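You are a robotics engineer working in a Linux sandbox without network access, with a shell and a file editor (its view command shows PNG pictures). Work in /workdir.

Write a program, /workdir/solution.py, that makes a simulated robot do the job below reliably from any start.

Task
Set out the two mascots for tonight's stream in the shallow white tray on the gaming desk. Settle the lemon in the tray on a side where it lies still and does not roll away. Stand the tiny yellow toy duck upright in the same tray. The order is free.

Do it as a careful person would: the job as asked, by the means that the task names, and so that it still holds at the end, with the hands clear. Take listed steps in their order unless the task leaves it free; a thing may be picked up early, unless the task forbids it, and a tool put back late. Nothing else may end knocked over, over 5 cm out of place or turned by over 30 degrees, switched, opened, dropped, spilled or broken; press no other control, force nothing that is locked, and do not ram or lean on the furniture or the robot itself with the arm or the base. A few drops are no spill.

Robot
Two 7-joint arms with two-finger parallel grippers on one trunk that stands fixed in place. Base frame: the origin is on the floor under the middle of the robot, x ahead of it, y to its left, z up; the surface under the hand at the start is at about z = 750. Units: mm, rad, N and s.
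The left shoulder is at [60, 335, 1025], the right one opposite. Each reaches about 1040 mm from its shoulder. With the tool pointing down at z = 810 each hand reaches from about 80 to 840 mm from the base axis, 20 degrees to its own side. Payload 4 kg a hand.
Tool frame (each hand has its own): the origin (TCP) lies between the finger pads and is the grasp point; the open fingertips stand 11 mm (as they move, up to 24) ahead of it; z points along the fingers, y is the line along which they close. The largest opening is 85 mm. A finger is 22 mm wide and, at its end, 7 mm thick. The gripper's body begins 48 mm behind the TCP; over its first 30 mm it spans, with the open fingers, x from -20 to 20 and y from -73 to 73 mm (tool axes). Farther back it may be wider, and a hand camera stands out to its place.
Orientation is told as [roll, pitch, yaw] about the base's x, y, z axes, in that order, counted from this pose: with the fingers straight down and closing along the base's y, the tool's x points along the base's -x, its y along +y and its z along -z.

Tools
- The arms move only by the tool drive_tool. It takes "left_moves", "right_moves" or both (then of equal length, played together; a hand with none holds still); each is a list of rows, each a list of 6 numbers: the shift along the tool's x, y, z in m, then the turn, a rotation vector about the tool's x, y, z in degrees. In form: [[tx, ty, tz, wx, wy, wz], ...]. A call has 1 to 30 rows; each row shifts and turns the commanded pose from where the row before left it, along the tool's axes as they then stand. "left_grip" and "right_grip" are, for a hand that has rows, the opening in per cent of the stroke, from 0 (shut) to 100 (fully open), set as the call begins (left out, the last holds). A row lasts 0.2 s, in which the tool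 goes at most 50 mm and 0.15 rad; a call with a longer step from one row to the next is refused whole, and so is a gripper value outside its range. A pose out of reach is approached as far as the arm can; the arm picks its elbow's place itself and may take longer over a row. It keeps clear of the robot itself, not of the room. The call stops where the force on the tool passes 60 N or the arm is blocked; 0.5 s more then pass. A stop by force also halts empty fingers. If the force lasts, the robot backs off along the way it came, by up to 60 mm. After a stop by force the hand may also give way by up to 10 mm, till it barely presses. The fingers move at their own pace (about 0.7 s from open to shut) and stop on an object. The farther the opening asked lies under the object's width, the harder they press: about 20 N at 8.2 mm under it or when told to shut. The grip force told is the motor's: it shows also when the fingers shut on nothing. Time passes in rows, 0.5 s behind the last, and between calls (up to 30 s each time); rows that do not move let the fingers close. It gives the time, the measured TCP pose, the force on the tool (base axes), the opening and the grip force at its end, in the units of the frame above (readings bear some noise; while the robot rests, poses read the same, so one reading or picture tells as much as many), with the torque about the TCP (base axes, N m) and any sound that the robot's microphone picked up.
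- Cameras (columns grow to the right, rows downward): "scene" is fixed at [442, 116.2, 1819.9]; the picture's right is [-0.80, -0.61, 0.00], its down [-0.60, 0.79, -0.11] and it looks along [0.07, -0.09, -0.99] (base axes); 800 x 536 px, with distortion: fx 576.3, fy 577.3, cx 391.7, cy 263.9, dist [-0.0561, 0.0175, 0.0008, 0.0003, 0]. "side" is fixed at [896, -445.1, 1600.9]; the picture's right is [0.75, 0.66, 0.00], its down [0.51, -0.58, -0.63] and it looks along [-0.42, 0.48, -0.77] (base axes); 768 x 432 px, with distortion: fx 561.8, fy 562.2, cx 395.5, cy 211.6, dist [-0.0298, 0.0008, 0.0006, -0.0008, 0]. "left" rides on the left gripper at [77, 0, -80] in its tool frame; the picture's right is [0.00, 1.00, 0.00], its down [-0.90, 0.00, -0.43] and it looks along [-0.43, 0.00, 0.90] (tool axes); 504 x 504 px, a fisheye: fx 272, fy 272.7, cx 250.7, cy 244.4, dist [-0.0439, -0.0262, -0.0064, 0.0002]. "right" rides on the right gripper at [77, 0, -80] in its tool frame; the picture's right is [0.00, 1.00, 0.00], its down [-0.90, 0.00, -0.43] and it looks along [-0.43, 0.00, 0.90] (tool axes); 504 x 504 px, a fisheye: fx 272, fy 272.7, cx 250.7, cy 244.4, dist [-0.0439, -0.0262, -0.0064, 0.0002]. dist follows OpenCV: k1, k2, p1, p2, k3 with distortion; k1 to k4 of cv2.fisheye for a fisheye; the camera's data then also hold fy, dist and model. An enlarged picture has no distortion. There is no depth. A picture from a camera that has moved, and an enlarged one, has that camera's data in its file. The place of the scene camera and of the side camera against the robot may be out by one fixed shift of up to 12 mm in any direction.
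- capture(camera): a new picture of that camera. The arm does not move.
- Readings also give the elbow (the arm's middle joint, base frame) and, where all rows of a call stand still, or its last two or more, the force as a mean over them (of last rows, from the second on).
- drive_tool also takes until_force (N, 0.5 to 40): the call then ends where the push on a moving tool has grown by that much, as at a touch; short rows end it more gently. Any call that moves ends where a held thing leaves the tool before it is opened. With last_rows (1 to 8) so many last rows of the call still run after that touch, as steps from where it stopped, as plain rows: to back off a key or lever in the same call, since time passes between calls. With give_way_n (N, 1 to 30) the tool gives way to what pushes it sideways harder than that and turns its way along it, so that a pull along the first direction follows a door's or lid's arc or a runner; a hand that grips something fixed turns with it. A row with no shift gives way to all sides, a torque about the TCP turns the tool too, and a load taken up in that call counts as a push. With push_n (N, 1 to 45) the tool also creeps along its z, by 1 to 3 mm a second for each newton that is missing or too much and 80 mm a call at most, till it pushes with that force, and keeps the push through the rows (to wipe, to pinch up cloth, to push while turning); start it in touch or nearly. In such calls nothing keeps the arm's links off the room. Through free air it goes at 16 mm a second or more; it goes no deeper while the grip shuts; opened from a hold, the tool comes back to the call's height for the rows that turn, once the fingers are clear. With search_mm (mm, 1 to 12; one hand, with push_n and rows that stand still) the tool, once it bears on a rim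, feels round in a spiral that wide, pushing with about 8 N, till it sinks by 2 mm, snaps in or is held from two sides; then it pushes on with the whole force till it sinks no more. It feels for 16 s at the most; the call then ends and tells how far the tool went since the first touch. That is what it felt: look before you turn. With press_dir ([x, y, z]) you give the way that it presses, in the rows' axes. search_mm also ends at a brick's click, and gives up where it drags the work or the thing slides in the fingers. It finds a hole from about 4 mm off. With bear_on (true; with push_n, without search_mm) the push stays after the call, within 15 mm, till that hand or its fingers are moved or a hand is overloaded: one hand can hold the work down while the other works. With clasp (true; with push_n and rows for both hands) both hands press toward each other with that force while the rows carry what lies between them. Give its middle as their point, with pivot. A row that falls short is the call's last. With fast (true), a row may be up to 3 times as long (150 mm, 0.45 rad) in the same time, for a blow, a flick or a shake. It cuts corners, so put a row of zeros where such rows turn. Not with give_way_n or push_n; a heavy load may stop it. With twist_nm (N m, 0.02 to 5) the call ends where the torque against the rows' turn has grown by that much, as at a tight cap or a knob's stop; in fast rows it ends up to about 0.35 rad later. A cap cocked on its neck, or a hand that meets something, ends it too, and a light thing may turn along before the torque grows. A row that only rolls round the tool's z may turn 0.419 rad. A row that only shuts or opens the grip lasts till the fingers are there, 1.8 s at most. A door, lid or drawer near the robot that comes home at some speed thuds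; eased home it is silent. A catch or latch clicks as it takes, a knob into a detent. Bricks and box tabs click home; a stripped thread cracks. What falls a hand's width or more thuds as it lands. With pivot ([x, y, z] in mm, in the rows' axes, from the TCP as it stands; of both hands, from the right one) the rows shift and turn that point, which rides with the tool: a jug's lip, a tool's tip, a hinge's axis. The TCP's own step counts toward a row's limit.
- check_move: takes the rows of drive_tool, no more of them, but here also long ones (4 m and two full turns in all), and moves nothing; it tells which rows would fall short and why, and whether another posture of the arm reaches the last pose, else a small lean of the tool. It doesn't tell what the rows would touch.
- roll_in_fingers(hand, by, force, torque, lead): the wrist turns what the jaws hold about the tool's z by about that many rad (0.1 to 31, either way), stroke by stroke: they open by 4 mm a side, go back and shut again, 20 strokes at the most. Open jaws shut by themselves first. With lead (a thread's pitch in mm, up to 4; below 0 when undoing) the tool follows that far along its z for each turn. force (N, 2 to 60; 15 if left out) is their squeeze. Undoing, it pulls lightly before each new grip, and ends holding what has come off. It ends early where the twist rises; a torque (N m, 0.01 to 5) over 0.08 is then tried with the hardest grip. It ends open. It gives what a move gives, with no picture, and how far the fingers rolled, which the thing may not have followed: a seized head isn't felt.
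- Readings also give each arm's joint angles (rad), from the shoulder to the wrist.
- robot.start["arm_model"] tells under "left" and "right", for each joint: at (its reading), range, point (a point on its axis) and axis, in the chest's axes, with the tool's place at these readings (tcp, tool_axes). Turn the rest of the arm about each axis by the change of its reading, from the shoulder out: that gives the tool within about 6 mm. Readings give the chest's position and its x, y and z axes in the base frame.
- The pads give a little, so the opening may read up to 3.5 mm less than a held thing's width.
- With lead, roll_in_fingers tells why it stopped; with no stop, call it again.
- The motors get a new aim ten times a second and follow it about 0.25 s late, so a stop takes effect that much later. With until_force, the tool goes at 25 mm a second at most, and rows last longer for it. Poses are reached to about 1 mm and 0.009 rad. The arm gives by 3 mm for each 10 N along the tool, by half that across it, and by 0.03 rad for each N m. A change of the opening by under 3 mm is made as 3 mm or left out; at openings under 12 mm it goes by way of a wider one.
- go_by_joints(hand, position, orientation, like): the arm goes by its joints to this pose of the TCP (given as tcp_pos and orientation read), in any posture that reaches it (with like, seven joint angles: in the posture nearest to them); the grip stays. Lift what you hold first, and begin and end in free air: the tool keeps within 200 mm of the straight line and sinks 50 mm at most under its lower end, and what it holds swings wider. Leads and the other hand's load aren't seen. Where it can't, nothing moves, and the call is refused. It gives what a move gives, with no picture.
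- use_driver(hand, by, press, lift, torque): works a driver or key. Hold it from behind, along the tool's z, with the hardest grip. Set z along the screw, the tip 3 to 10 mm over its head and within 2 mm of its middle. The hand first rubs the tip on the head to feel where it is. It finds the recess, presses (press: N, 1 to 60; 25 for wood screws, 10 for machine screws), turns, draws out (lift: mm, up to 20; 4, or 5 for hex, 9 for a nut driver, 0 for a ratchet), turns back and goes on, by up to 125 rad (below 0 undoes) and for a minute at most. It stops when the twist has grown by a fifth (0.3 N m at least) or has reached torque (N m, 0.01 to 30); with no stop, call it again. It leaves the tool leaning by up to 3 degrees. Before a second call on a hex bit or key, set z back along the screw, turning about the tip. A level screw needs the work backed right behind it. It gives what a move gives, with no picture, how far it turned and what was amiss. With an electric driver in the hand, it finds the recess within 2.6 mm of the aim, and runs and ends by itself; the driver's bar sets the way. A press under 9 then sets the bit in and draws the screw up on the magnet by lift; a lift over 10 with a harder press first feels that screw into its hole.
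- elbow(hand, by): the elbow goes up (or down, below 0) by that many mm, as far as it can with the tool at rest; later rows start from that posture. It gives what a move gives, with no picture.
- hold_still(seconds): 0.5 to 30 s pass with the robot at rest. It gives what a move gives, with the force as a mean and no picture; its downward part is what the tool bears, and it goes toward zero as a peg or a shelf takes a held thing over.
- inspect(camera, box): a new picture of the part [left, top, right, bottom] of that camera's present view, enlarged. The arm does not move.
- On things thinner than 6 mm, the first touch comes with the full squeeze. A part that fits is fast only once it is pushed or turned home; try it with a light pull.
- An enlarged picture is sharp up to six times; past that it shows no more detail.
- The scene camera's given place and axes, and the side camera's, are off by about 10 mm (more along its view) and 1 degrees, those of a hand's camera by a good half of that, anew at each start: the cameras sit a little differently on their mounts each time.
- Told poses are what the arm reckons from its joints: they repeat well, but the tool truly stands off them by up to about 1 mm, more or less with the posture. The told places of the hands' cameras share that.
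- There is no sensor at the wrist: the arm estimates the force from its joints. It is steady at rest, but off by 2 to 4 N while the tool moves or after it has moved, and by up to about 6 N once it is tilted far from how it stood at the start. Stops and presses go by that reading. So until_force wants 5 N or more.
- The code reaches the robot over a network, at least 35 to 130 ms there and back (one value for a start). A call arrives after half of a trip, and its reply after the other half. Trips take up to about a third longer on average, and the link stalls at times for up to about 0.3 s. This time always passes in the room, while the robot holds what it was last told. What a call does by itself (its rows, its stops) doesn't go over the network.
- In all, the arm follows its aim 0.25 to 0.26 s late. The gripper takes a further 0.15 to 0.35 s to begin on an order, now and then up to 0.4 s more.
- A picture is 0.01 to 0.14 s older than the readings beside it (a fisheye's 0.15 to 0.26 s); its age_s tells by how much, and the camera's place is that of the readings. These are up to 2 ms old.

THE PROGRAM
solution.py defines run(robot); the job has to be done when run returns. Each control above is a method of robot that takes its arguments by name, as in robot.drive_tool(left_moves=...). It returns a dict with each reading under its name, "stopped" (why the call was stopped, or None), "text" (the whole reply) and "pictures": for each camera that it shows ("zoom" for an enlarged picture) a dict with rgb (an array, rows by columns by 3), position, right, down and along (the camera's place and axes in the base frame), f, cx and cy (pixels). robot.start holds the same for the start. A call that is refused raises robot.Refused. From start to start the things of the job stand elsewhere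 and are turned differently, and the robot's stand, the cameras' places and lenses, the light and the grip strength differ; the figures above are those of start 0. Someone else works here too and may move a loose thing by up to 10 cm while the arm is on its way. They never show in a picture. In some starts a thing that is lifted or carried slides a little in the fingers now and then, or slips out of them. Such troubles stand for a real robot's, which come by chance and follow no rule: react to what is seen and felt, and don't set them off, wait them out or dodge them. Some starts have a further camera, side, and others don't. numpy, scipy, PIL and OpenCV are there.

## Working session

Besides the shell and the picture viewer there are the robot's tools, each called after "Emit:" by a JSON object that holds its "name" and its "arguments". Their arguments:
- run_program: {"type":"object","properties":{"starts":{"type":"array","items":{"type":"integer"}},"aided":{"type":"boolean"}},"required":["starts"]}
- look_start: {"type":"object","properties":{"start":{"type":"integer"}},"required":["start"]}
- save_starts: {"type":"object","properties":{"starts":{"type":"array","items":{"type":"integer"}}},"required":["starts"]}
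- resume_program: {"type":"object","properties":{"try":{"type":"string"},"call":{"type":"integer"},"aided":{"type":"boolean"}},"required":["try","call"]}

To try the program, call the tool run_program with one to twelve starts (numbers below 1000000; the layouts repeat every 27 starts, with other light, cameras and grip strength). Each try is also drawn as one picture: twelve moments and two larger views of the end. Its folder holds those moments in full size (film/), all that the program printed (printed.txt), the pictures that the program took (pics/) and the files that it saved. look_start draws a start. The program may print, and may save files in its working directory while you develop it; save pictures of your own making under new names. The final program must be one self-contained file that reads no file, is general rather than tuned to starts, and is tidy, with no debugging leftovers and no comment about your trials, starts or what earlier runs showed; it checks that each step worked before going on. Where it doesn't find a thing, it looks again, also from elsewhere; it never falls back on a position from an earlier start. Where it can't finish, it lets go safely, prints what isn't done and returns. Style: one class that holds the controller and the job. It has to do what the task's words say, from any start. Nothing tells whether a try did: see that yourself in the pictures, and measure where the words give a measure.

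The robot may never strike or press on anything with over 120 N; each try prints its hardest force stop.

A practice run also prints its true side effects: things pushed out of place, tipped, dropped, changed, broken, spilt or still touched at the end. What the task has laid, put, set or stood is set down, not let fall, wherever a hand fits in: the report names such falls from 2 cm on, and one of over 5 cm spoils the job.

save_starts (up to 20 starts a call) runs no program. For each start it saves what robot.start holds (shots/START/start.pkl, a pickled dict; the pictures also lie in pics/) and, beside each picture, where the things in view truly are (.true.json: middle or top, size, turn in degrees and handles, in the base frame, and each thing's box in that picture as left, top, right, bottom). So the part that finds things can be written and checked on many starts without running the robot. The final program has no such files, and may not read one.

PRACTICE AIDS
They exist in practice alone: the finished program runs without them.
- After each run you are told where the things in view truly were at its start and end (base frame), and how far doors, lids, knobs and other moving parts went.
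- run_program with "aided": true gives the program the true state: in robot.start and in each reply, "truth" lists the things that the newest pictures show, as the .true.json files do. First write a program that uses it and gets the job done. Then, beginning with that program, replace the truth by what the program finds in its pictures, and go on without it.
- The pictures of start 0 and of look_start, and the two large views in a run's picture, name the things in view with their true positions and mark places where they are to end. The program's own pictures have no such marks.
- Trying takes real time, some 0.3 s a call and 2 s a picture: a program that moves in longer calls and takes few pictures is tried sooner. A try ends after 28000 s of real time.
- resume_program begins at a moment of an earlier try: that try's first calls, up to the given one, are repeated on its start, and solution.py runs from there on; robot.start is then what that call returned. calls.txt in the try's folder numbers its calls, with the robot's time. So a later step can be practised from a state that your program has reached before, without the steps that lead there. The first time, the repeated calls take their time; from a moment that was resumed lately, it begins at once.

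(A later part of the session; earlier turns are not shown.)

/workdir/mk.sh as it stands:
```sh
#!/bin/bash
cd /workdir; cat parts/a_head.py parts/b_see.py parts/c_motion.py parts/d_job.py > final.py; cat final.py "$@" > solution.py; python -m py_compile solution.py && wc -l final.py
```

```bash
cd /workdir && sed -n 30,60p runs/020_start107/calls.txt | cut -c1-260; ls runs/020_start107; cat runs/020_start107/printed.txt; cat parts/b_see.py
```

```text
30 43.6 s capture
31 43.8 s inspect
32 46.1 s drive_tool
33 46.2 s capture
34 46.3 s inspect
35 48.2 s drive_tool
36 48.3 s capture
37 48.4 s inspect
38 49.2 s drive_tool
39 52.4 s drive_tool
40 53.1 s drive_tool
41 54.5 s drive_tool
42 55.3 s drive_tool
43 57.4 s hold_still
44 58.8 s drive_tool
45 61.1 s go_by_joints
46 63.0 s go_by_joints
47 63.1 s capture
48 63.8 s capture
49 64.0 s inspect
50 64.7 s inspect
51 64.8 s capture
52 64.9 s inspect
53 65.5 s inspect
54 65.6 s capture
55 65.7 s inspect
56 66.4 s inspect
57 69.8 s go_by_joints
58 69.9 s capture
59 70.0 s capture
60 70.2 s inspect
calls.txt
film
film.png
pics
printed.txt
solution.py
Not done: standing the duck in the tray.
The lemon lies still in the tray.

def fit_edges(picture, lines_at, start, reaches):
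    """Fit lines of the room, drawn with their bright side on the left, to a picture's edges.

    Gives the parameters of lines_at and, for each line, the share of it that lies on an edge.
    """
    grey = cv2.GaussianBlur(picture["rgb"][..., 1].astype(np.float32), (0, 0), 0.7)
    spread = np.linspace(0.12, 0.88, 16)[:, None]

    def pixels_at(values):
        lines = lines_at(values)
        return project(picture, lines[:, :1] + spread * (lines[:, 1:] - lines[:, :1]))

    values = np.array(start, float)
    for reach in reaches:
        pixels = pixels_at(values)
        normals = unit(np.gradient(pixels, axis=1))[..., ::-1] * (1, -1)
        offsets = np.arange(-reach, reach + 0.1, 0.25)
        probes = pixels[:, :, None] + offsets[:, None] * normals[:, :, None]
        profile = map_coordinates(grey, [probes[..., 1], probes[..., 0]], order=1, cval=np.nan)
        rise = np.nan_to_num(profile[..., 8:] - profile[..., :-8])
        seen = rise.max(-1) > 15
        weights = np.maximum(rise - 0.7 * rise.max(-1, keepdims=True), 1e-9)
        weights *= np.abs(offsets[4:-4] - offsets[4:-4][rise.argmax(-1)][..., None]) < 1.6
        edges = pixels + normals * (weights @ offsets[4:-4] / weights.sum(-1))[..., None]
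        fit = least_squares(lambda v: (((pixels_at(v) - edges) * normals).sum(-1) * seen).ravel(),
                            values, loss="soft_l1", f_scale=0.7, max_nfev=30)
        values = fit.x
    return values, (seen & (np.abs(fit.fun.reshape(seen.shape)) < 2.2)).mean(1)


def tray_in(picture):
    """The pose (axes, middle of the floor) of the white tray in a picture, or None."""
    cell = 3.0
    xs, ys = np.arange(50, 750, cell), np.arange(-600, 400, cell)
    grid = np.stack([*np.meshgrid(xs, ys), np.full((len(ys), len(xs)), RIM)], -1)
    top_view = np.log(sample(picture, grid)[..., 1].astype(np.float32) + 30)
    spots = cell * np.stack(np.meshgrid(np.arange(-36, 37), np.arange(-36, 37)), -1)
    best = (0.0, None)
    for yaw in range(-90, 90, 6):
        local = spots @ turn(UP, yaw)[:2, :2]
        beyond = np.abs(local) - TRAY_HALF
        contrasts = []
        for axis, sign in itertools.product((0, 1), (1, -1)):
            side = (sign * local[..., axis] > 0) & (beyond[..., 1 - axis] < -4)
            inner, outer = (side & (np.abs(beyond[..., axis] - middle) < 7) for middle in (-8, 10))
            contrasts.append(cv2.filter2D(top_view, -1, inner / inner.sum() - outer / outer.sum()))
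        score = np.min(contrasts, 0) + 0.3 * np.mean(contrasts, 0)
        if score.max() > best[0]:
            best = (score.max(), np.r_[grid.reshape(-1, 3)[score.argmax()], yaw])
    if best[0] < 0.35:
        return None

    def rim(values):
        corners = np.c_[TRAY_HALF * [(1, 1), (-1, 1), (-1, -1), (1, -1)], np.zeros(4)]
        corners = corners @ turn(UP, values[3]).T + values[:3]
        return np.stack([corners, np.roll(corners, -1, 0)], 1)

    scale = picture["f"] / np.linalg.norm(best[1][:3] - picture["position"])
    (x, y, z, yaw), shares = fit_edges(picture, rim, best[1], (2 + 9 * scale, 2 + 4 * scale, 3))
    if np.sort(shares)[1] < 0.5 or shares.min() < 0.2 or abs(z - RIM) > 25:
        return None
    return turn(UP, (yaw + 90) % 180 - 90), np.array([x, y, FLOOR])


def camera_shift_in(picture, place, axes, width):
    """How far a hand's camera sits off its told place (tool axes), or None.

    The picture shows the hand's dark fingertips against something bright.
    """
    tip, inner, outer = tip_reach(width) - 1.7, width / 2, width / 2 + 7.1
    path = np.array([(-10.1, inner, tip - 20), (-10.1, inner, tip), (10.1, inner, tip),
                     (10.1, outer, tip), (10.1, outer, tip - 6)])
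    lines = np.concatenate([np.stack([p[:-1], p[1:]], 1) for p in (path, path[::-1] * (1, -1, 1))])
    grey = cv2.GaussianBlur(picture["rgb"][..., 1].astype(np.float32), (0, 0), 1)
    strength = np.hypot(cv2.Sobel(grey, -1, 1, 0), cv2.Sobel(grey, -1, 0, 1))
    strength = np.minimum(strength, 300) * (cv2.erode(grey, np.ones((7, 7))) < 90)
    strength = cv2.GaussianBlur(strength, (0, 0), 2)
    points = np.concatenate([lines[:, 0] + f * (lines[:, 1] - lines[:, 0]) for f in np.linspace(0.1, 0.9, 5)])
    shifts = np.array(list(itertools.product(range(-15, 16), repeat=3)), float)
    pixels = project(picture, place + (points - shifts[:, None]) @ axes.T).round().astype(int)
    pixels = pixels.clip(0, np.array(grey.shape[::-1]) - 1)
    start = shifts[strength[pixels[..., 1], pixels[..., 0]].sum(1).argmax()]
    shift, shares = fit_edges(picture, lambda s: place + (lines - s) @ axes.T, start, (6, 4, 3))
    return shift if min(shares[:4].mean(), shares[4:].mean()) > 0.55 else None


def yellowness(rgb):
    red, green, blue = cv2.split(cv2.GaussianBlur(rgb.astype(np.float32), (0, 0), 0.8))
    return (np.minimum(red, green) - blue) / (np.maximum(red, green) + 15)


def outline(picture, point, radius):
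    """Rays round the yellow patch that a picture shows near a point, or None."""
    size = 220
    view = point - picture["position"]
    right = unit(np.cross(picture["down"], view))
    patch_axes = np.array([right, np.cross(unit(view), right)]) * 2 * radius / size
    cells = np.stack(np.meshgrid(np.arange(size), np.arange(size)), -1)
    patch = sample(picture, point + (cells - size / 2) @ patch_axes).astype(np.float32)
    yellow = yellowness(patch)
    near = np.hypot(*(cells - size / 2).T) < 0.35 * size
    peak = np.percentile(yellow[near], 95)
    if peak < 0.25:
        return None
    limit = max(0.3 * peak, (peak + np.percentile(yellow[~near], 60)) / 2)
    mask = cv2.morphologyEx((yellow > limit).astype(np.uint8), cv2.MORPH_OPEN, np.ones((3, 3)))
    mask = cv2.morphologyEx(mask, cv2.MORPH_CLOSE, cv2.getStructuringElement(cv2.MORPH_ELLIPSE, (7, 7)))
    contours = [c for c in cv2.findContours(mask, cv2.RETR_EXTERNAL, cv2.CHAIN_APPROX_NONE)[0]
                if cv2.contourArea(c) > 0.025 * size ** 2]
    if not contours:
        return None
    border = max(contours, key=lambda c: cv2.pointPolygonTest(c, (size / 2, size / 2), True))[:, 0]
    border = gaussian_filter1d(border.astype(float), 2, axis=0, mode="wrap")
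    normals = unit(np.roll(border, -3, 0) - np.roll(border, 3, 0) + 1e-9)[:, ::-1] * (-1, 1)
    offsets = np.arange(-3, 7.1, 0.5)
    probes = (border[:, None] + offsets[:, None] * normals[:, None]).astype(np.float32)
    colours = cv2.remap(cv2.GaussianBlur(patch, (0, 0), 0.8), probes[..., 0], probes[..., 1], cv2.INTER_LINEAR)
    change = np.linalg.norm(np.gradient(colours, axis=1), axis=-1) * np.exp(-(offsets / 7) ** 2)
    weights = np.maximum(change - 0.7 * change.max(1, keepdims=True), 1e-9)
    border += normals * (weights @ offsets / weights.sum(1))[:, None]
    return unit(view + (border[np.linspace(0, len(border) - 1, 90).astype(int)] - size / 2) @ patch_axes)


def gaps(shape, axes, place, eye, directions):
    """By how much rays pass outside (or, below zero, inside) a union of ellipsoids."""
    middles, radii = shape[:, None, :3], shape[:, None, 3:]
    start, along = ((eye - place) @ axes - middles) / radii, unit(directions @ axes / radii)
    nearest = start - along * (start * along).sum(-1, keepdims=True)
    distance = np.linalg.norm(nearest, axis=-1)
    return ((distance - 1) * distance / (np.linalg.norm(nearest / radii, axis=-1) + 1e-9)).min(0)


def extent(thing, axes, direction):
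    """How far a mascot reaches from its middle in a direction."""
    local = direction @ axes
    return (thing["shape"][:, :3] @ local + np.linalg.norm(thing["shape"][:, 3:] * local, axis=1)).max()


def resting_turns(thing):
    """Axes in which a mascot may rest, to start a fit from."""
    upright = [turn(UP, yaw) for yaw in range(0, 360, 60)]
    if thing is LEMON:
        return upright
    return upright + [turn(UP, yaw) @ turn((0, 1, 0), 92) @ turn(UP, roll)
                      for yaw in range(0, 360, 45) for roll in range(0, 360, 90)]


def fit_pose(thing, eye, directions, turns, tilt_weight):
    """The pose (axes, middle) in which a mascot shows these outline rays, or None.

    Each fit starts from one of the turns and is held near its tilt with the given weight.
    """
    view = unit(directions.mean(0))
    solid_angle = abs(np.cross(directions - view, np.roll(directions, 1, 0) - view).sum(0) @ view) / 2
    distance = np.sqrt(thing["area"] / solid_angle)
    freedom = np.r_[[0.3 * distance] * 3, [25] * 3]

    def pose(values, axes):
        return Rotation.from_rotvec(values[3:] / 20).as_matrix() @ axes, values[:3]

    def misfit(values, first_axes):
        axes, middle = pose(values, first_axes)
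        off = gaps(thing["shape"], axes, middle, eye, directions) / thing["slack"]
        off *= distance / np.linalg.norm(middle - eye)
        standing = abs(first_axes[2, 2])
        return np.r_[0.5 * np.sign(off) * np.sqrt(np.log1p(4 * off ** 2)),
                     tilt_weight * (axes[2] - first_axes[2]) * (standing, standing, 1)]

    fits = []
    for axes in turns:
        start = np.r_[eye + view * distance - axes @ thing["shape"][:, :3].mean(0) / 2, 0, 0, 0]
        fit = least_squares(misfit, start, args=(axes,), method="dogbox", max_nfev=25, ftol=1e-3,
                            bounds=(start - freedom, start + freedom))
        fits.append((fit.cost, np.mean(np.abs(fit.fun) < 0.63), pose(fit.x, axes)))
    _, share, (axes, middle) = min(fits, key=lambda fit: fit[0])
    height = np.clip(middle[2], *thing["heights"])
    stretch = (height - eye[2]) / (middle[2] - eye[2])
    if share < 0.72 or abs(stretch - 1) > 0.06 + 10 / distance:
        return None
    return axes, eye + stretch * (middle - eye)


def yellow_spots(picture, thing):
    """Places at which yellow patches of a picture could be this mascot, going by their size."""
    yellow = yellowness(picture["rgb"])
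    eye = picture["position"]
    spots = []
    for limit in (0.42, 0.3, 0.16):
        _, _, boxes, middles = cv2.connectedComponentsWithStats((yellow > limit).astype(np.uint8))
        for (_, _, width, height, area), pixel in zip(boxes[1:], middles[1:]):
            if area < 25 or area < 0.35 * width * height or max(width, height) > 2.6 * min(width, height):
                continue
            view, across, down = rays(picture, pixel + [(0, 0), (1, 0), (0, 1)])
            scale = 1 / np.sqrt(area * np.linalg.norm(np.cross(across - view, down - view)))
            if view[2] > -0.1:
                continue
            distance = scale * np.sqrt(thing["area"])
            fitting = np.clip(distance, *np.sort((thing["heights"] - eye[2]) / view[2]))
            as_lemon = scale * np.sqrt(LEMON["area"]) * view[2] / (LEMON["heights"][0] - eye[2])
            if not 0.65 * fitting < distance < 1.5 * fitting:
                continue
            if thing is DUCK and view[2] < -0.6 and 0.75 < as_lemon < 1.4:
                continue
            spot = eye + view * fitting
            if all(np.linalg.norm(np.cross(other - eye, view)) > thing["look"] / 2 for other in spots):
                spots.append(spot)
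    return spots
```

```bash
cd /workdir && ./mk.sh parts/dev.py && cat res.sh
```

```text
974 final.py
#!/bin/bash
cd /workdir; date; for d in runs/$1_*; do echo == $d; grep -E 'RESULT|Trace|Error|^grasps|^take_duck =>|^bring_duck =>' $d/log.txt | sed -E "s/^RESULT/\n/; s/^grasps \['([^']*)'.*/<\1>/; s/^take_duck => //; s/^bring_duck => (.).*/B\1/; s/hd //; s/ sh / /; s/, /,/g; s/ +/ /g" | awk '{printf "%s ", $0} /^$/{print ""}'; echo; done; python t15.py runs/$1_*
```

Emit:
{"name": "run_program", "arguments": {"starts": [107,100,108], "aided": true}}

```text
start 107: the program ran to its end; ended at 274 s after 188 calls; force stops 0; side effects: none; picture: runs/021_start107/film.png
truly, at the start (base frame, mm): lemon middle [327.0, -371.0, 778.0], turned 112.0 degrees; badge blanks tray top [390.0, -210.0, 753.0], turned -90.0 degrees; toy duck middle [773.0, 185.0, 862.0], turned -61.0 degrees; monitor mono key middle [585.0, 94.0, 790.0], slid to -0.0 (shut 0.0, open 3.0); monitor volume knob middle [604.0, 162.0, 803.0], turned to 90.0 degrees (shut 0.0, open 270.0); headphone level knob middle [644.0, 101.0, 808.0], turned to 40.0 degrees (shut 0.0, open 270.0); stream pad live key middle [454.0, 100.0, 772.0], slid to -0.0 (shut 0.0, open 3.0); stream pad intro key middle [452.0, 74.0, 772.0], slid to -0.0 (shut 0.0, open 3.0); desk microphone middle [478.0, 305.0, 947.0], turned -28.0 degrees; stream pad desk key middle [450.0, 48.0, 772.0], slid to -0.0 (shut 0.0, open 3.0); monitor mute key middle [567.0, 222.0, 790.0], slid to -0.0 (shut 0.0, open 3.0); stream pad mute key middle [428.0, 102.0, 772.0], slid to -0.0 (shut 0.0, open 3.0); stream pad clip key middle [426.0, 76.0, 772.0], slid to -0.0 (shut 0.0, open 3.0); stream pad booth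 key middle [448.0, 21.0, 772.0], slid to -0.0 (shut 0.0, open 3.0); input trim knob middle [626.0, 232.0, 808.0], turned to 130.0 degrees (shut 0.0, open 270.0); monitor controller middle [625.0, 165.0, 781.0], turned -82.0 degrees
truly, at the end (base frame, mm): lemon middle [415.0, -210.0, 781.0], turned -175.0 degrees; badge blanks tray top [390.0, -210.0, 753.0], turned -90.0 degrees; toy duck middle [343.0, -206.0, 766.0], turned 72.0 degrees; desk microphone middle [478.0, 305.0, 947.0], turned -28.0 degrees; smoked glass jar middle [408.0, 180.0, 800.0], turned -90.0 degrees; stream pad live key middle [454.0, 100.0, 772.0], slid to -0.0 (shut 0.0, open 3.0); stream pad mute key middle [428.0, 102.0, 772.0], slid to -0.0 (shut 0.0, open 3.0); stream pad intro key middle [452.0, 74.0, 772.0], slid to -0.0 (shut 0.0, open 3.0); stream pad clip key middle [426.0, 76.0, 772.0], slid to -0.0 (shut 0.0, open 3.0); stream pad desk key middle [450.0, 48.0, 772.0], slid to -0.0 (shut 0.0, open 3.0); stream pad cam one key middle [424.0, 49.0, 772.0], slid to -0.0 (shut 0.0, open 3.0); stream pad booth key middle [448.0, 21.0, 772.0], slid to -0.0 (shut 0.0, open 3.0); midi keyboard d three key middle [557.0, -441.0, 777.0], turned to -0.0 degrees (shut 0.0, open 4.0); stream pad cam two key middle [422.0, 23.0, 772.0], slid to -0.0 (shut 0.0, open 3.0); monitor mono key middle [585.0, 94.0, 790.0], slid to -0.0 (shut 0.0, open 3.0); midi keyboard e three key middle [562.0, -461.0, 777.0], turned to -0.0 degrees (shut 0.0, open 4.0)
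truly, parts that move: monitor mono key slides from 0 (shut) to 3 (open) mm: -0 at the start, -0 to -0 on the way, -0 at the end; monitor volume knob turns from 0 (shut) to 270 (open) degrees: 90 at the start, 90 to 90 on the way, 90 at the end; headphone level knob turns from 0 (shut) to 270 (open) degrees: 40 at the start, 40 to 40 on the way, 40 at the end; stream pad live key slides from 0 (shut) to 3 (open) mm: -0 at the start, -0 to -0 on the way, -0 at the end; stream pad intro key slides from 0 (shut) to 3 (open) mm: -0 at the start, -0 to -0 on the way, -0 at the end; stream pad desk key slides from 0 (shut) to 3 (open) mm: -0 at the start, -0 to -0 on the way, -0 at the end; monitor mute key slides from 0 (shut) to 3 (open) mm: -0 at the start, -0 to -0 on the way, -0 at the end; stream pad mute key slides from 0 (shut) to 3 (open) mm: -0 at the start, -0 to -0 on the way, -0 at the end
The duck stands in the tray.
The lemon lies still in the tray.

start 100: the program ran to its end; ended at 157 s after 130 calls; force stops 0; side effects: none; picture: runs/021_start100/film.png
truly, at the start (base frame, mm): lemon middle [291.0, -378.0, 778.0], turned 6.0 degrees; badge blanks tray top [340.0, -160.0, 753.0], turned -90.0 degrees; toy duck middle [697.0, 293.0, 862.0], turned 46.0 degrees; headphone level knob middle [594.0, 151.0, 808.0], turned to 40.0 degrees (shut 0.0, open 270.0); monitor mono key middle [535.0, 144.0, 790.0], slid to -0.0 (shut 0.0, open 3.0); monitor volume knob middle [554.0, 212.0, 803.0], turned to 90.0 degrees (shut 0.0, open 270.0); monitor controller middle [575.0, 215.0, 781.0], turned -82.0 degrees; input trim knob middle [576.0, 282.0, 808.0], turned to 130.0 degrees (shut 0.0, open 270.0); interface gain knob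 middle [680.0, 230.0, 829.0], turned to 0.0 degrees (shut 0.0, open 270.0); monitor mute key middle [517.0, 272.0, 790.0], slid to -0.0 (shut 0.0, open 3.0); desk microphone middle [428.0, 355.0, 947.0], turned -28.0 degrees; interface input key middle [681.0, 262.0, 833.0], slid to -0.0 (shut 0.0, open 3.0); stream pad live key middle [404.0, 150.0, 772.0], slid to -0.0 (shut 0.0, open 3.0); stream pad intro key middle [402.0, 124.0, 772.0], slid to -0.0 (shut 0.0, open 3.0); stream pad desk key middle [400.0, 98.0, 772.0], slid to -0.0 (shut 0.0, open 3.0); stream pad booth key middle [398.0, 71.0, 772.0], slid to -0.0 (shut 0.0, open 3.0)
truly, at the end (base frame, mm): lemon middle [365.0, -162.0, 781.0], turned 2.0 degrees; badge blanks tray top [340.0, -160.0, 753.0], turned -90.0 degrees; toy duck middle [294.0, -161.0, 766.0], turned 61.0 degrees; midi keyboard g three key middle [507.0, -449.0, 777.0], turned to -0.0 degrees (shut 0.0, open 4.0); midi keyboard a three key middle [507.0, -469.0, 777.0], turned to -0.0 degrees (shut 0.0, open 4.0); monitor mono key middle [535.0, 144.0, 790.0], slid to -0.0 (shut 0.0, open 3.0); midi keyboard f three key middle [512.0, -428.0, 777.0], turned to -0.0 degrees (shut 0.0, open 4.0); midi keyboard g sharp three key middle [533.0, -459.0, 783.0], turned to -0.0 degrees (shut 0.0, open 4.0); midi keyboard f sharp three key middle [533.0, -440.0, 783.0], turned to -0.0 degrees (shut 0.0, open 4.0); midi keyboard e three key middle [512.0, -411.0, 777.0], turned to -0.0 degrees (shut 0.0, open 4.0); midi keyboard b three key middle [512.0, -490.0, 777.0], turned to -0.0 degrees (shut 0.0, open 4.0); midi keyboard a sharp three key middle [533.0, -479.0, 783.0], turned to -0.0 degrees (shut 0.0, open 4.0); midi keyboard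 d three key middle [507.0, -391.0, 777.0], turned to -0.0 degrees (shut 0.0, open 4.0); midi keyboard c four key middle [512.0, -507.0, 777.0], turned to -0.0 degrees (shut 0.0, open 4.0); stream pad intro key middle [402.0, 124.0, 772.0], slid to -0.0 (shut 0.0, open 3.0); midi keyboard d sharp three key middle [533.0, -400.0, 783.0], turned to -0.0 degrees (shut 0.0, open 4.0)
truly, parts that move: headphone level knob turns from 0 (shut) to 270 (open) degrees: 40 at the start, 40 to 40 on the way, 40 at the end; monitor mono key slides from 0 (shut) to 3 (open) mm: -0 at the start, -0 to -0 on the way, -0 at the end; monitor volume knob turns from 0 (shut) to 270 (open) degrees: 90 at the start, 90 to 90 on the way, 90 at the end; input trim knob turns from 0 (shut) to 270 (open) degrees: 130 at the start, 130 to 130 on the way, 130 at the end; interface gain knob turns from 0 (shut) to 270 (open) degrees: 0 at the start, 0 to 0 on the way, 0 at the end; monitor mute key slides from 0 (shut) to 3 (open) mm: -0 at the start, -0 to -0 on the way, -0 at the end; interface input key slides from 0 (shut) to 3 (open) mm: -0 at the start, -0 to -0 on the way, -0 at the end; stream pad live key slides from 0 (shut) to 3 (open) mm: -0 at the start, -0 to -0 on the way, -0 at the end
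The duck stands in the tray.
The lemon lies still in the tray.

start 108: the program ran to its end; ended at 128 s after 105 calls; force stops 0; side effects: none; picture: runs/021_start108/film.png
truly, at the start (base frame, mm): lemon middle [468.0, -309.0, 778.0], turned -76.0 degrees; badge blanks tray top [390.0, -110.0, 753.0], turned -90.0 degrees; toy duck middle [778.0, 284.0, 862.0], turned 16.0 degrees; midi keyboard c three key middle [562.0, -320.0, 777.0], turned to -0.0 degrees (shut 0.0, open 4.0); midi keyboard d three key middle [557.0, -341.0, 777.0], turned to -0.0 degrees (shut 0.0, open 4.0); midi keyboard c sharp three key middle [583.0, -331.0, 783.0], turned to -0.0 degrees (shut 0.0, open 4.0); midi keyboard d sharp three key middle [583.0, -350.0, 783.0], turned to -0.0 degrees (shut 0.0, open 4.0); midi keyboard e three key middle [562.0, -361.0, 777.0], turned to -0.0 degrees (shut 0.0, open 4.0); midi keyboard f three key middle [562.0, -378.0, 777.0], turned to -0.0 degrees (shut 0.0, open 4.0); stream pad booth key middle [448.0, 121.0, 772.0], slid to -0.0 (shut 0.0, open 3.0); stream pad cam two key middle [422.0, 123.0, 772.0], slid to -0.0 (shut 0.0, open 3.0); stream pad desk key middle [450.0, 148.0, 772.0], slid to -0.0 (shut 0.0, open 3.0); midi keyboard f sharp three key middle [583.0, -390.0, 783.0], turned to -0.0 degrees (shut 0.0, open 4.0); stream pad cam one key middle [424.0, 149.0, 772.0], slid to -0.0 (shut 0.0, open 3.0); stream pad break key middle [446.0, 95.0, 772.0], slid to -0.0 (shut 0.0, open 3.0); midi keyboard g three key middle [557.0, -399.0, 777.0], turned to -0.0 degrees (shut 0.0, open 4.0)
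truly, at the end (base frame, mm): lemon middle [409.0, -114.0, 781.0], turned 1.0 degrees; badge blanks tray top [386.0, -115.0, 753.0], turned -89.0 degrees; toy duck middle [339.0, -116.0, 766.0], turned -76.0 degrees; stream pad booth key middle [448.0, 121.0, 772.0], slid to -0.0 (shut 0.0, open 3.0); stream pad break key middle [446.0, 95.0, 772.0], slid to -0.0 (shut 0.0, open 3.0); stream pad cam two key middle [422.0, 123.0, 772.0], slid to -0.0 (shut 0.0, open 3.0); stream pad chat key middle [420.0, 97.0, 772.0], slid to -0.0 (shut 0.0, open 3.0); stream pad desk key middle [450.0, 148.0, 772.0], slid to -0.0 (shut 0.0, open 3.0); stream pad end key middle [444.0, 68.0, 772.0], slid to -0.0 (shut 0.0, open 3.0); wireless mouse middle [427.0, -535.0, 773.0], turned -115.0 degrees; stream pad cam one key middle [424.0, 149.0, 772.0], slid to -0.0 (shut 0.0, open 3.0); stream pad ads key middle [418.0, 70.0, 772.0], slid to -0.0 (shut 0.0, open 3.0); stream pad intro key middle [452.0, 174.0, 772.0], slid to -0.0 (shut 0.0, open 3.0); stream pad clip key middle [426.0, 176.0, 772.0], slid to -0.0 (shut 0.0, open 3.0); stream pad live key middle [454.0, 200.0, 772.0], slid to -0.0 (shut 0.0, open 3.0); stream key pad middle [408.0, 138.0, 758.0], turned -94.0 degrees
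truly, parts that move: midi keyboard c three key turns from 0 (shut) to 4 (open) degrees: -0 at the start, -0 to -0 on the way, -0 at the end; midi keyboard d three key turns from 0 (shut) to 4 (open) degrees: -0 at the start, -0 to -0 on the way, -0 at the end; midi keyboard c sharp three key turns from 0 (shut) to 4 (open) degrees: -0 at the start, -0 to -0 on the way, -0 at the end; midi keyboard d sharp three key turns from 0 (shut) to 4 (open) degrees: -0 at the start, -0 to -0 on the way, -0 at the end; midi keyboard e three key turns from 0 (shut) to 4 (open) degrees: -0 at the start, -0 to -0 on the way, -0 at the end; midi keyboard f three key turns from 0 (shut) to 4 (open) degrees: -0 at the start, -0 to -0 on the way, -0 at the end; stream pad booth key slides from 0 (shut) to 3 (open) mm: -0 at the start, -0 to -0 on the way, -0 at the end; stream pad cam two key slides from 0 (shut) to 3 (open) mm: -0 at the start, -0 to -0 on the way, -0 at the end
The duck stands in the tray.
The lemon lies still in the tray.
```

```bash
cd /workdir && sed -n 20,110p runs/021_start107/log.txt | cut -c1-230
```

```text
  . 21 go l t35 [579.8 -40.2 951.6] q [ 0.6  0.8 -0.3  1.   0.5  1.3  1.8] F [-0.9 -0.8 -1. ] w 39.7 0.0 
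  . 22 go l t37 [716.  135.8 985.2] q [ 0.4  0.8 -0.3  1.1  0.8  1.1  1.7] F [-1.8 -1.3  0.6] w 39.7 0.0 
  see 24 left duck [774.2 185.5 856.7] yaw -151 tilt 1 crown -136 ERR [-0.8 -0.6 -0.3] true tilt 0
locate => True
grasps ['hd 34 sl 35 sh (0, 0) lift 0', 'hd 28 sl 35 sh (0, 0) lift 0']
take_duck
  . 25 go l t38 [734.9 159.4 941.2] q [ 0.4  0.8 -0.2  1.2  0.8  1.   1.7] F [-1.6  0.   0.7] w 39.7 0.0 
  . 26 dr l t40 [734.9 159.5 941.3] q [ 0.4  0.8 -0.2  1.2  0.8  1.   1.7] F [-1.5 -0.1  0.6] w 32.7 0.0 
  see 28 left duck [774.9 185.9 857.1] yaw -152 tilt 1 crown -130 ERR [-0.1 -0.2  0. ] true tilt 0
  . 29 dr l t42 [756.4 172.8 908.1] q [ 0.3  0.9 -0.2  1.1  0.9  1.   1.7] F [-0.7  0.   0.3] w 32.7 0.1 
  see 32 left duck [784.6 244.  857.2] yaw -165 tilt 1 crown -22 ERR [-0.5  0.4  0.2] true tilt 0
take_duck => changed
grasps ['hd 38 sl 35 sh (0, 0) lift 0', 'hd 32 sl 35 sh (0, 0) lift 0']
take_duck
  . 33 dr l t44 [747.1 166.6 953. ] q [ 0.3  0.8 -0.2  1.1  0.8  1.1  1.7] F [-1.7  1.1 -0.2] w 32.7 0.1 
  . 34 go l t45 [747.5 214.4 942.5] q [ 0.3  0.8 -0.2  1.2  0.9  1.   1.7] F [-0.2 -1.  -0.4] w 32.7 0.1 
  . 35 dr l t46 [747.5 214.7 942.1] q [ 0.3  0.8 -0.2  1.2  0.9  1.   1.7] F [ 0.1 -1.5 -0.3] w 32.7 0.0 
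  see 37 left duck [784.4 243.4 857.2] yaw -166 tilt 1 crown -111 ERR [-0.8 -0.2  0.1] true tilt 0
  . 38 dr l t48 [766.  229.3 905.8] q [ 0.3  0.9 -0.2  1.1  0.9  1.   1.6] F [-0.6 -0.4 -0.7] w 32.7 0.1 
  see 40 left duck [784.8 243.3 858.1] yaw -166 tilt 1 crown -100 ERR [-0.4 -0.3  1.1] true tilt 0
  . 41 dr l t50 [782.  240.6 881.8] q [ 0.2  0.9 -0.2  1.1  0.9  0.9  1.7] F [-0.2  0.2  1.4] w 32.7 0.1 
  see 43 left duck [784.2 243.2 857.6] yaw -166 tilt 1 crown -32 ERR [-0.9 -0.3  0.6] true tilt 0
  . 44 dr l t51 [780.3 240.1 881.1] q [ 0.2  0.9 -0.2  1.1  0.9  0.9  1.7] F [0.6 0.4 0.9] w 32.7 0.1 
  feel_down left
    . 45 dr l t54 [780.9 240.  874.5] q [ 0.2  0.9 -0.2  1.1  0.9  0.9  1.6] F [-0.9 -0.7  1. ] w 32.7 0.1 stopped in row 14 (left hand): the force on the tool changed by as much as 
  feel_down => True
  . 46 dr l t55 [780.5 240.  875.1] q [ 0.2  0.9 -0.2  1.1  0.9  0.9  1.6] F [-0.4  0.2  0.6] w 32.7 0.1 
  . 47 dr l t57 [780.5 240.  875.3] q [ 0.2  0.9 -0.2  1.1  0.9  0.9  1.6] F [-0.2  0.2  0.9] w 17.6 22.3 
take_duck => held
bring_duck
  . 48 dr l t58 [780.3 240.3 885.2] q [ 0.2  0.9 -0.2  1.1  0.9  0.9  1.7] F [ 0.4 -0.7  0. ] w 17.6 22.7 
  . 49 go l t59 [774.1 188.2 884.1] q [ 0.3  1.  -0.2  1.1  0.9  1.   1.6] F [-0.7 -0.1 -0.4] w 17.6 22.5 
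  . 50 go l t60 [751.  117.7 884. ] q [ 0.4  1.  -0.2  1.   0.9  1.1  1.6] F [-1.1  0.1  0.4] w 17.6 23.0 
  . 51 go l t62 [716.9 -30.4 830. ] q [ 0.7  1.2 -0.2  0.6  0.8  1.3  1.5] F [-1.  -1.5  0.5] w 17.6 22.4 
  . 52 go l t64 [588.7 -51.4 830.1] q [ 0.8  1.  -0.2  1.1  0.9  1.2  1.2] F [-1.2 -0.8  0.7] w 17.6 22.4 
  . 53 go l t66 [523.6 -86.6 830.1] q [ 0.9  0.8 -0.1  1.6  1.3  0.8  1. ] F [-0.2  1.5  0.9] w 17.6 22.4 
  . 54 go l t68 [ 458.5 -121.   830. ] q [ 0.8  0.7 -0.3  1.9  1.7  0.4  1.2] F [-1.4  0.7  0.7] w 17.6 22.5 
  . 55 go l t70 [ 355.1 -199.5  814.7] q [ 1.1  0.8 -0.3  1.8  1.5  0.6  1.1] F [-1.5 -1.  -0.5] w 0.0 18.9 stopped (left hand): the held thing left the tool; the commanded pose is no
  put_down_here left
  put_down_here => None
bring_duck => False
find_tray left
  . 57 dr l t73 [ 346.5 -190.8  870.9] q [ 1.   0.7 -0.4  1.8  1.3  0.6  1.3] F [-0.8  1.   1.3] w 0.0 18.5 
  . 58 go l t75 [ 394.5 -200.8  894.4] q [ 1.1  0.8 -0.3  1.3  0.8  1.1  1.6] F [ 1.2  0.2 -1. ] w 0.0 18.9 
  . 59 go l t78 [ 443.4 -210.5  917.5] q [ 0.9  1.  -0.2  0.7  0.2  1.5  2.1] F [-0.3 -0.5  0.2] w 0.0 18.4 
find_tray => (array([ 388.8, -209.9,  753. ]), np.float64(-0.1))
locate left
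  see 62 left duck [ 342.9 -193.2  760.2] yaw -174 tilt 99 crown 94 ERR [-1.5  0.5 -1.2] true tilt 96
  . 63 go l t80 [ 398.  -192.8  898.5] q [ 0.9  0.9 -0.3  1.   0.2  1.3  2. ] F [-0.4  0.1 -0.5] w 0.0 18.9 
  see 65 left duck [ 343.6 -193.4  758.6] yaw -174 tilt 93 crown 95 ERR [-0.9  0.3 -2.3] true tilt 96
locate => True
grasps ['hd -49 sl 0 sh (3, 0) lift 0', 'hd -67 sl 0 sh (3, -5) lift 0']
take_duck
  . 66 dr l t84 [ 397.6 -193.1  943.4] q [ 0.9  0.9 -0.3  0.9  0.2  1.4  2. ] F [-1.3 -1.   0. ] w 0.0 19.5 
  . 67 go l t87 [ 345.6 -195.7  869.6] q [ 0.9  0.9 -0.3  1.2  0.2  1.2  2.8] F [-0.2 -0.6 -1.6] w 0.0 18.3 
  . 68 dr l t88 [ 344.9 -195.9  857. ] q [ 0.9  0.9 -0.3  1.2  0.2  1.1  2.8] F [-0.6 -1.9  0.6] w 0.0 18.5 
  . 69 dr l t89 [ 344.9 -195.9  857.1] q [ 0.9  0.9 -0.3  1.2  0.2  1.1  2.8] F [-0.6 -2.   0.7] w 35.9 0.0 
  see 71 left duck [ 344.1 -194.4  760.4] yaw -173 tilt 92 crown 96 ERR [-0.4 -0.7 -0.6] true tilt 96
  . 72 dr l t92 [ 345.9 -197.4  816. ] q [ 0.9  0.9 -0.3  1.2  0.3  1.1  2.8] F [-1.3 -0.9 -0.5] w 35.9 0.0 
  see 74 left duck [ 343.8 -194.2  761. ] yaw -173 tilt 92 crown 96 ERR [-0.7 -0.5  0.1] true tilt 96
  . 75 dr l t94 [ 345.7 -196.1  785.2] q [ 0.9  1.  -0.3  1.2  0.3  1.   2.7] F [ 0.8 -1.3  0.9] w 35.9 0.0 
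  see 77 left duck [ 344.  -194.6  761.4] yaw -172 tilt 95 crown 95 ERR [-0.5 -0.9  0.1] true tilt 96
  . 78 dr l t94 [ 345.4 -197.1  781.8] q [ 0.9  1.  -0.3  1.2  0.3  1.   2.7] F [-0.6 -0.8  0.9] w 35.9 0.1 
  feel_down left
    . 79 dr l t97 [ 345.8 -197.6  776.2] q [ 0.9  1.  -0.3  1.2  0.3  1.   2.7] F [-0.8 -0.7  1. ] w 35.9 0.1 stopped in row 11 (left hand): the force on the tool changed by as much as 
  feel_down => True
  . 80 dr l t98 [ 345.6 -197.7  777. ] q [ 0.9  1.  -0.3  1.2  0.3  1.   2.7] F [-0.1 -0.7  0. ] w 35.9 0.0 
  . 81 dr l t99 [ 345.6 -197.9  777.4] q [ 0.9  1.  -0.3  1.2  0.3  1.   2.7] F [ 0.  -0.9  0.5] w 20.0 22.8 
take_duck => held
bring_duck
  . 82 dr l t101 [ 345.5 -198.   820.4] q [ 0.9  0.9 -0.3  1.2  0.3  1.1  2.7] F [-1.3 -0.1 -0.7] w 20.0 22.9 
  . 83 go l t117 [ 398.5 -213.6  810. ] q [ 0.9  1.  -0.2  1.   0.2  1.1 -2.6] F [ 0.9 -0.4  0.4] w 20.0 23.0 
  see 85 left duck [ 398.9 -210.3  793.4] yaw 144 tilt 94 crown 52 ERR [-0.7 -1.1 -0.7] true tilt 97
  . 86 go l t118 [ 398.9 -213.4  798.9] q [ 0.9  1.  -0.2  1.   0.2  1.1 -2.6] F [ 0.6 -1.8 -0.3] w 20.0 22.1 
  feel_down left
    . 87 dr l t119 [ 397.6 -213.7  783.9] q [ 0.9  1.  -0.2  1.   0.2  1.1 -2.6] F [-1.3 -2.4 -0.2] w 20.0 22.3 
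    . 88 dr l t122 [ 398.4 -213.3  777.5] q [ 0.9  1.1 -0.2  1.   0.2  1.1 -2.6] F [-1.8 -2.2 -0.3] w 20.0 22.7 stopped in row 12 (left hand): the force on the tool changed by as much as 
  feel_down => True
  . 89 dr l t124 [ 398.4 -213.3  777.5] q [ 0.9  1.1 -0.2  1.   0.2  1.1 -2.6] F [-1.9 -1.9 -0.4] w 33.5 0.1 
  . 90 dr l t125 [ 398.4 -213.3  822.9] q [ 0.9  1.  -0.2  1.   0.2  1.2 -2.6] F [-0.7 -0.2  1. ] w 33.5 0.1 
bring_duck => True
find_tray left
  . 92 dr l t129 [ 398.4 -213.9  870.4] q [ 0.9  1.  -0.2  0.9  0.1  1.3 -2.5] F [-2.2 -0.1  0.6] w 33.5 0.1 
  . 93 go l t143 [ 444.1 -209.9  917.5] q [ 0.9  1.  -0.3  0.7  0.2  1.5  2.1] F [-0.8 -0.8  0.2] w 33.5 0.1 
find_tray => (array([ 388.7, -210.6,  753. ]), np.float64(-0.3))
standing_duck left
  see 97 left duck [ 399.4 -208.8  760.2] yaw 142 tilt 91 crown 51 ERR [-1.1  0.4 -0.7] true tilt 96
standing_duck => None
locate left
  see 99 left duck [ 400.1 -209.1  758. ] yaw 145 tilt 89 crown 55 ERR [-0.8  0.2 -1.4] true tilt 96
  . 100 go l t146 [ 455.2 -209.1  894.9] q [ 0.9  1.  -0.3  0.7  0.2  1.4  2.1] F [-0.6  0.  -1. ] w 33.5 0.1 
```

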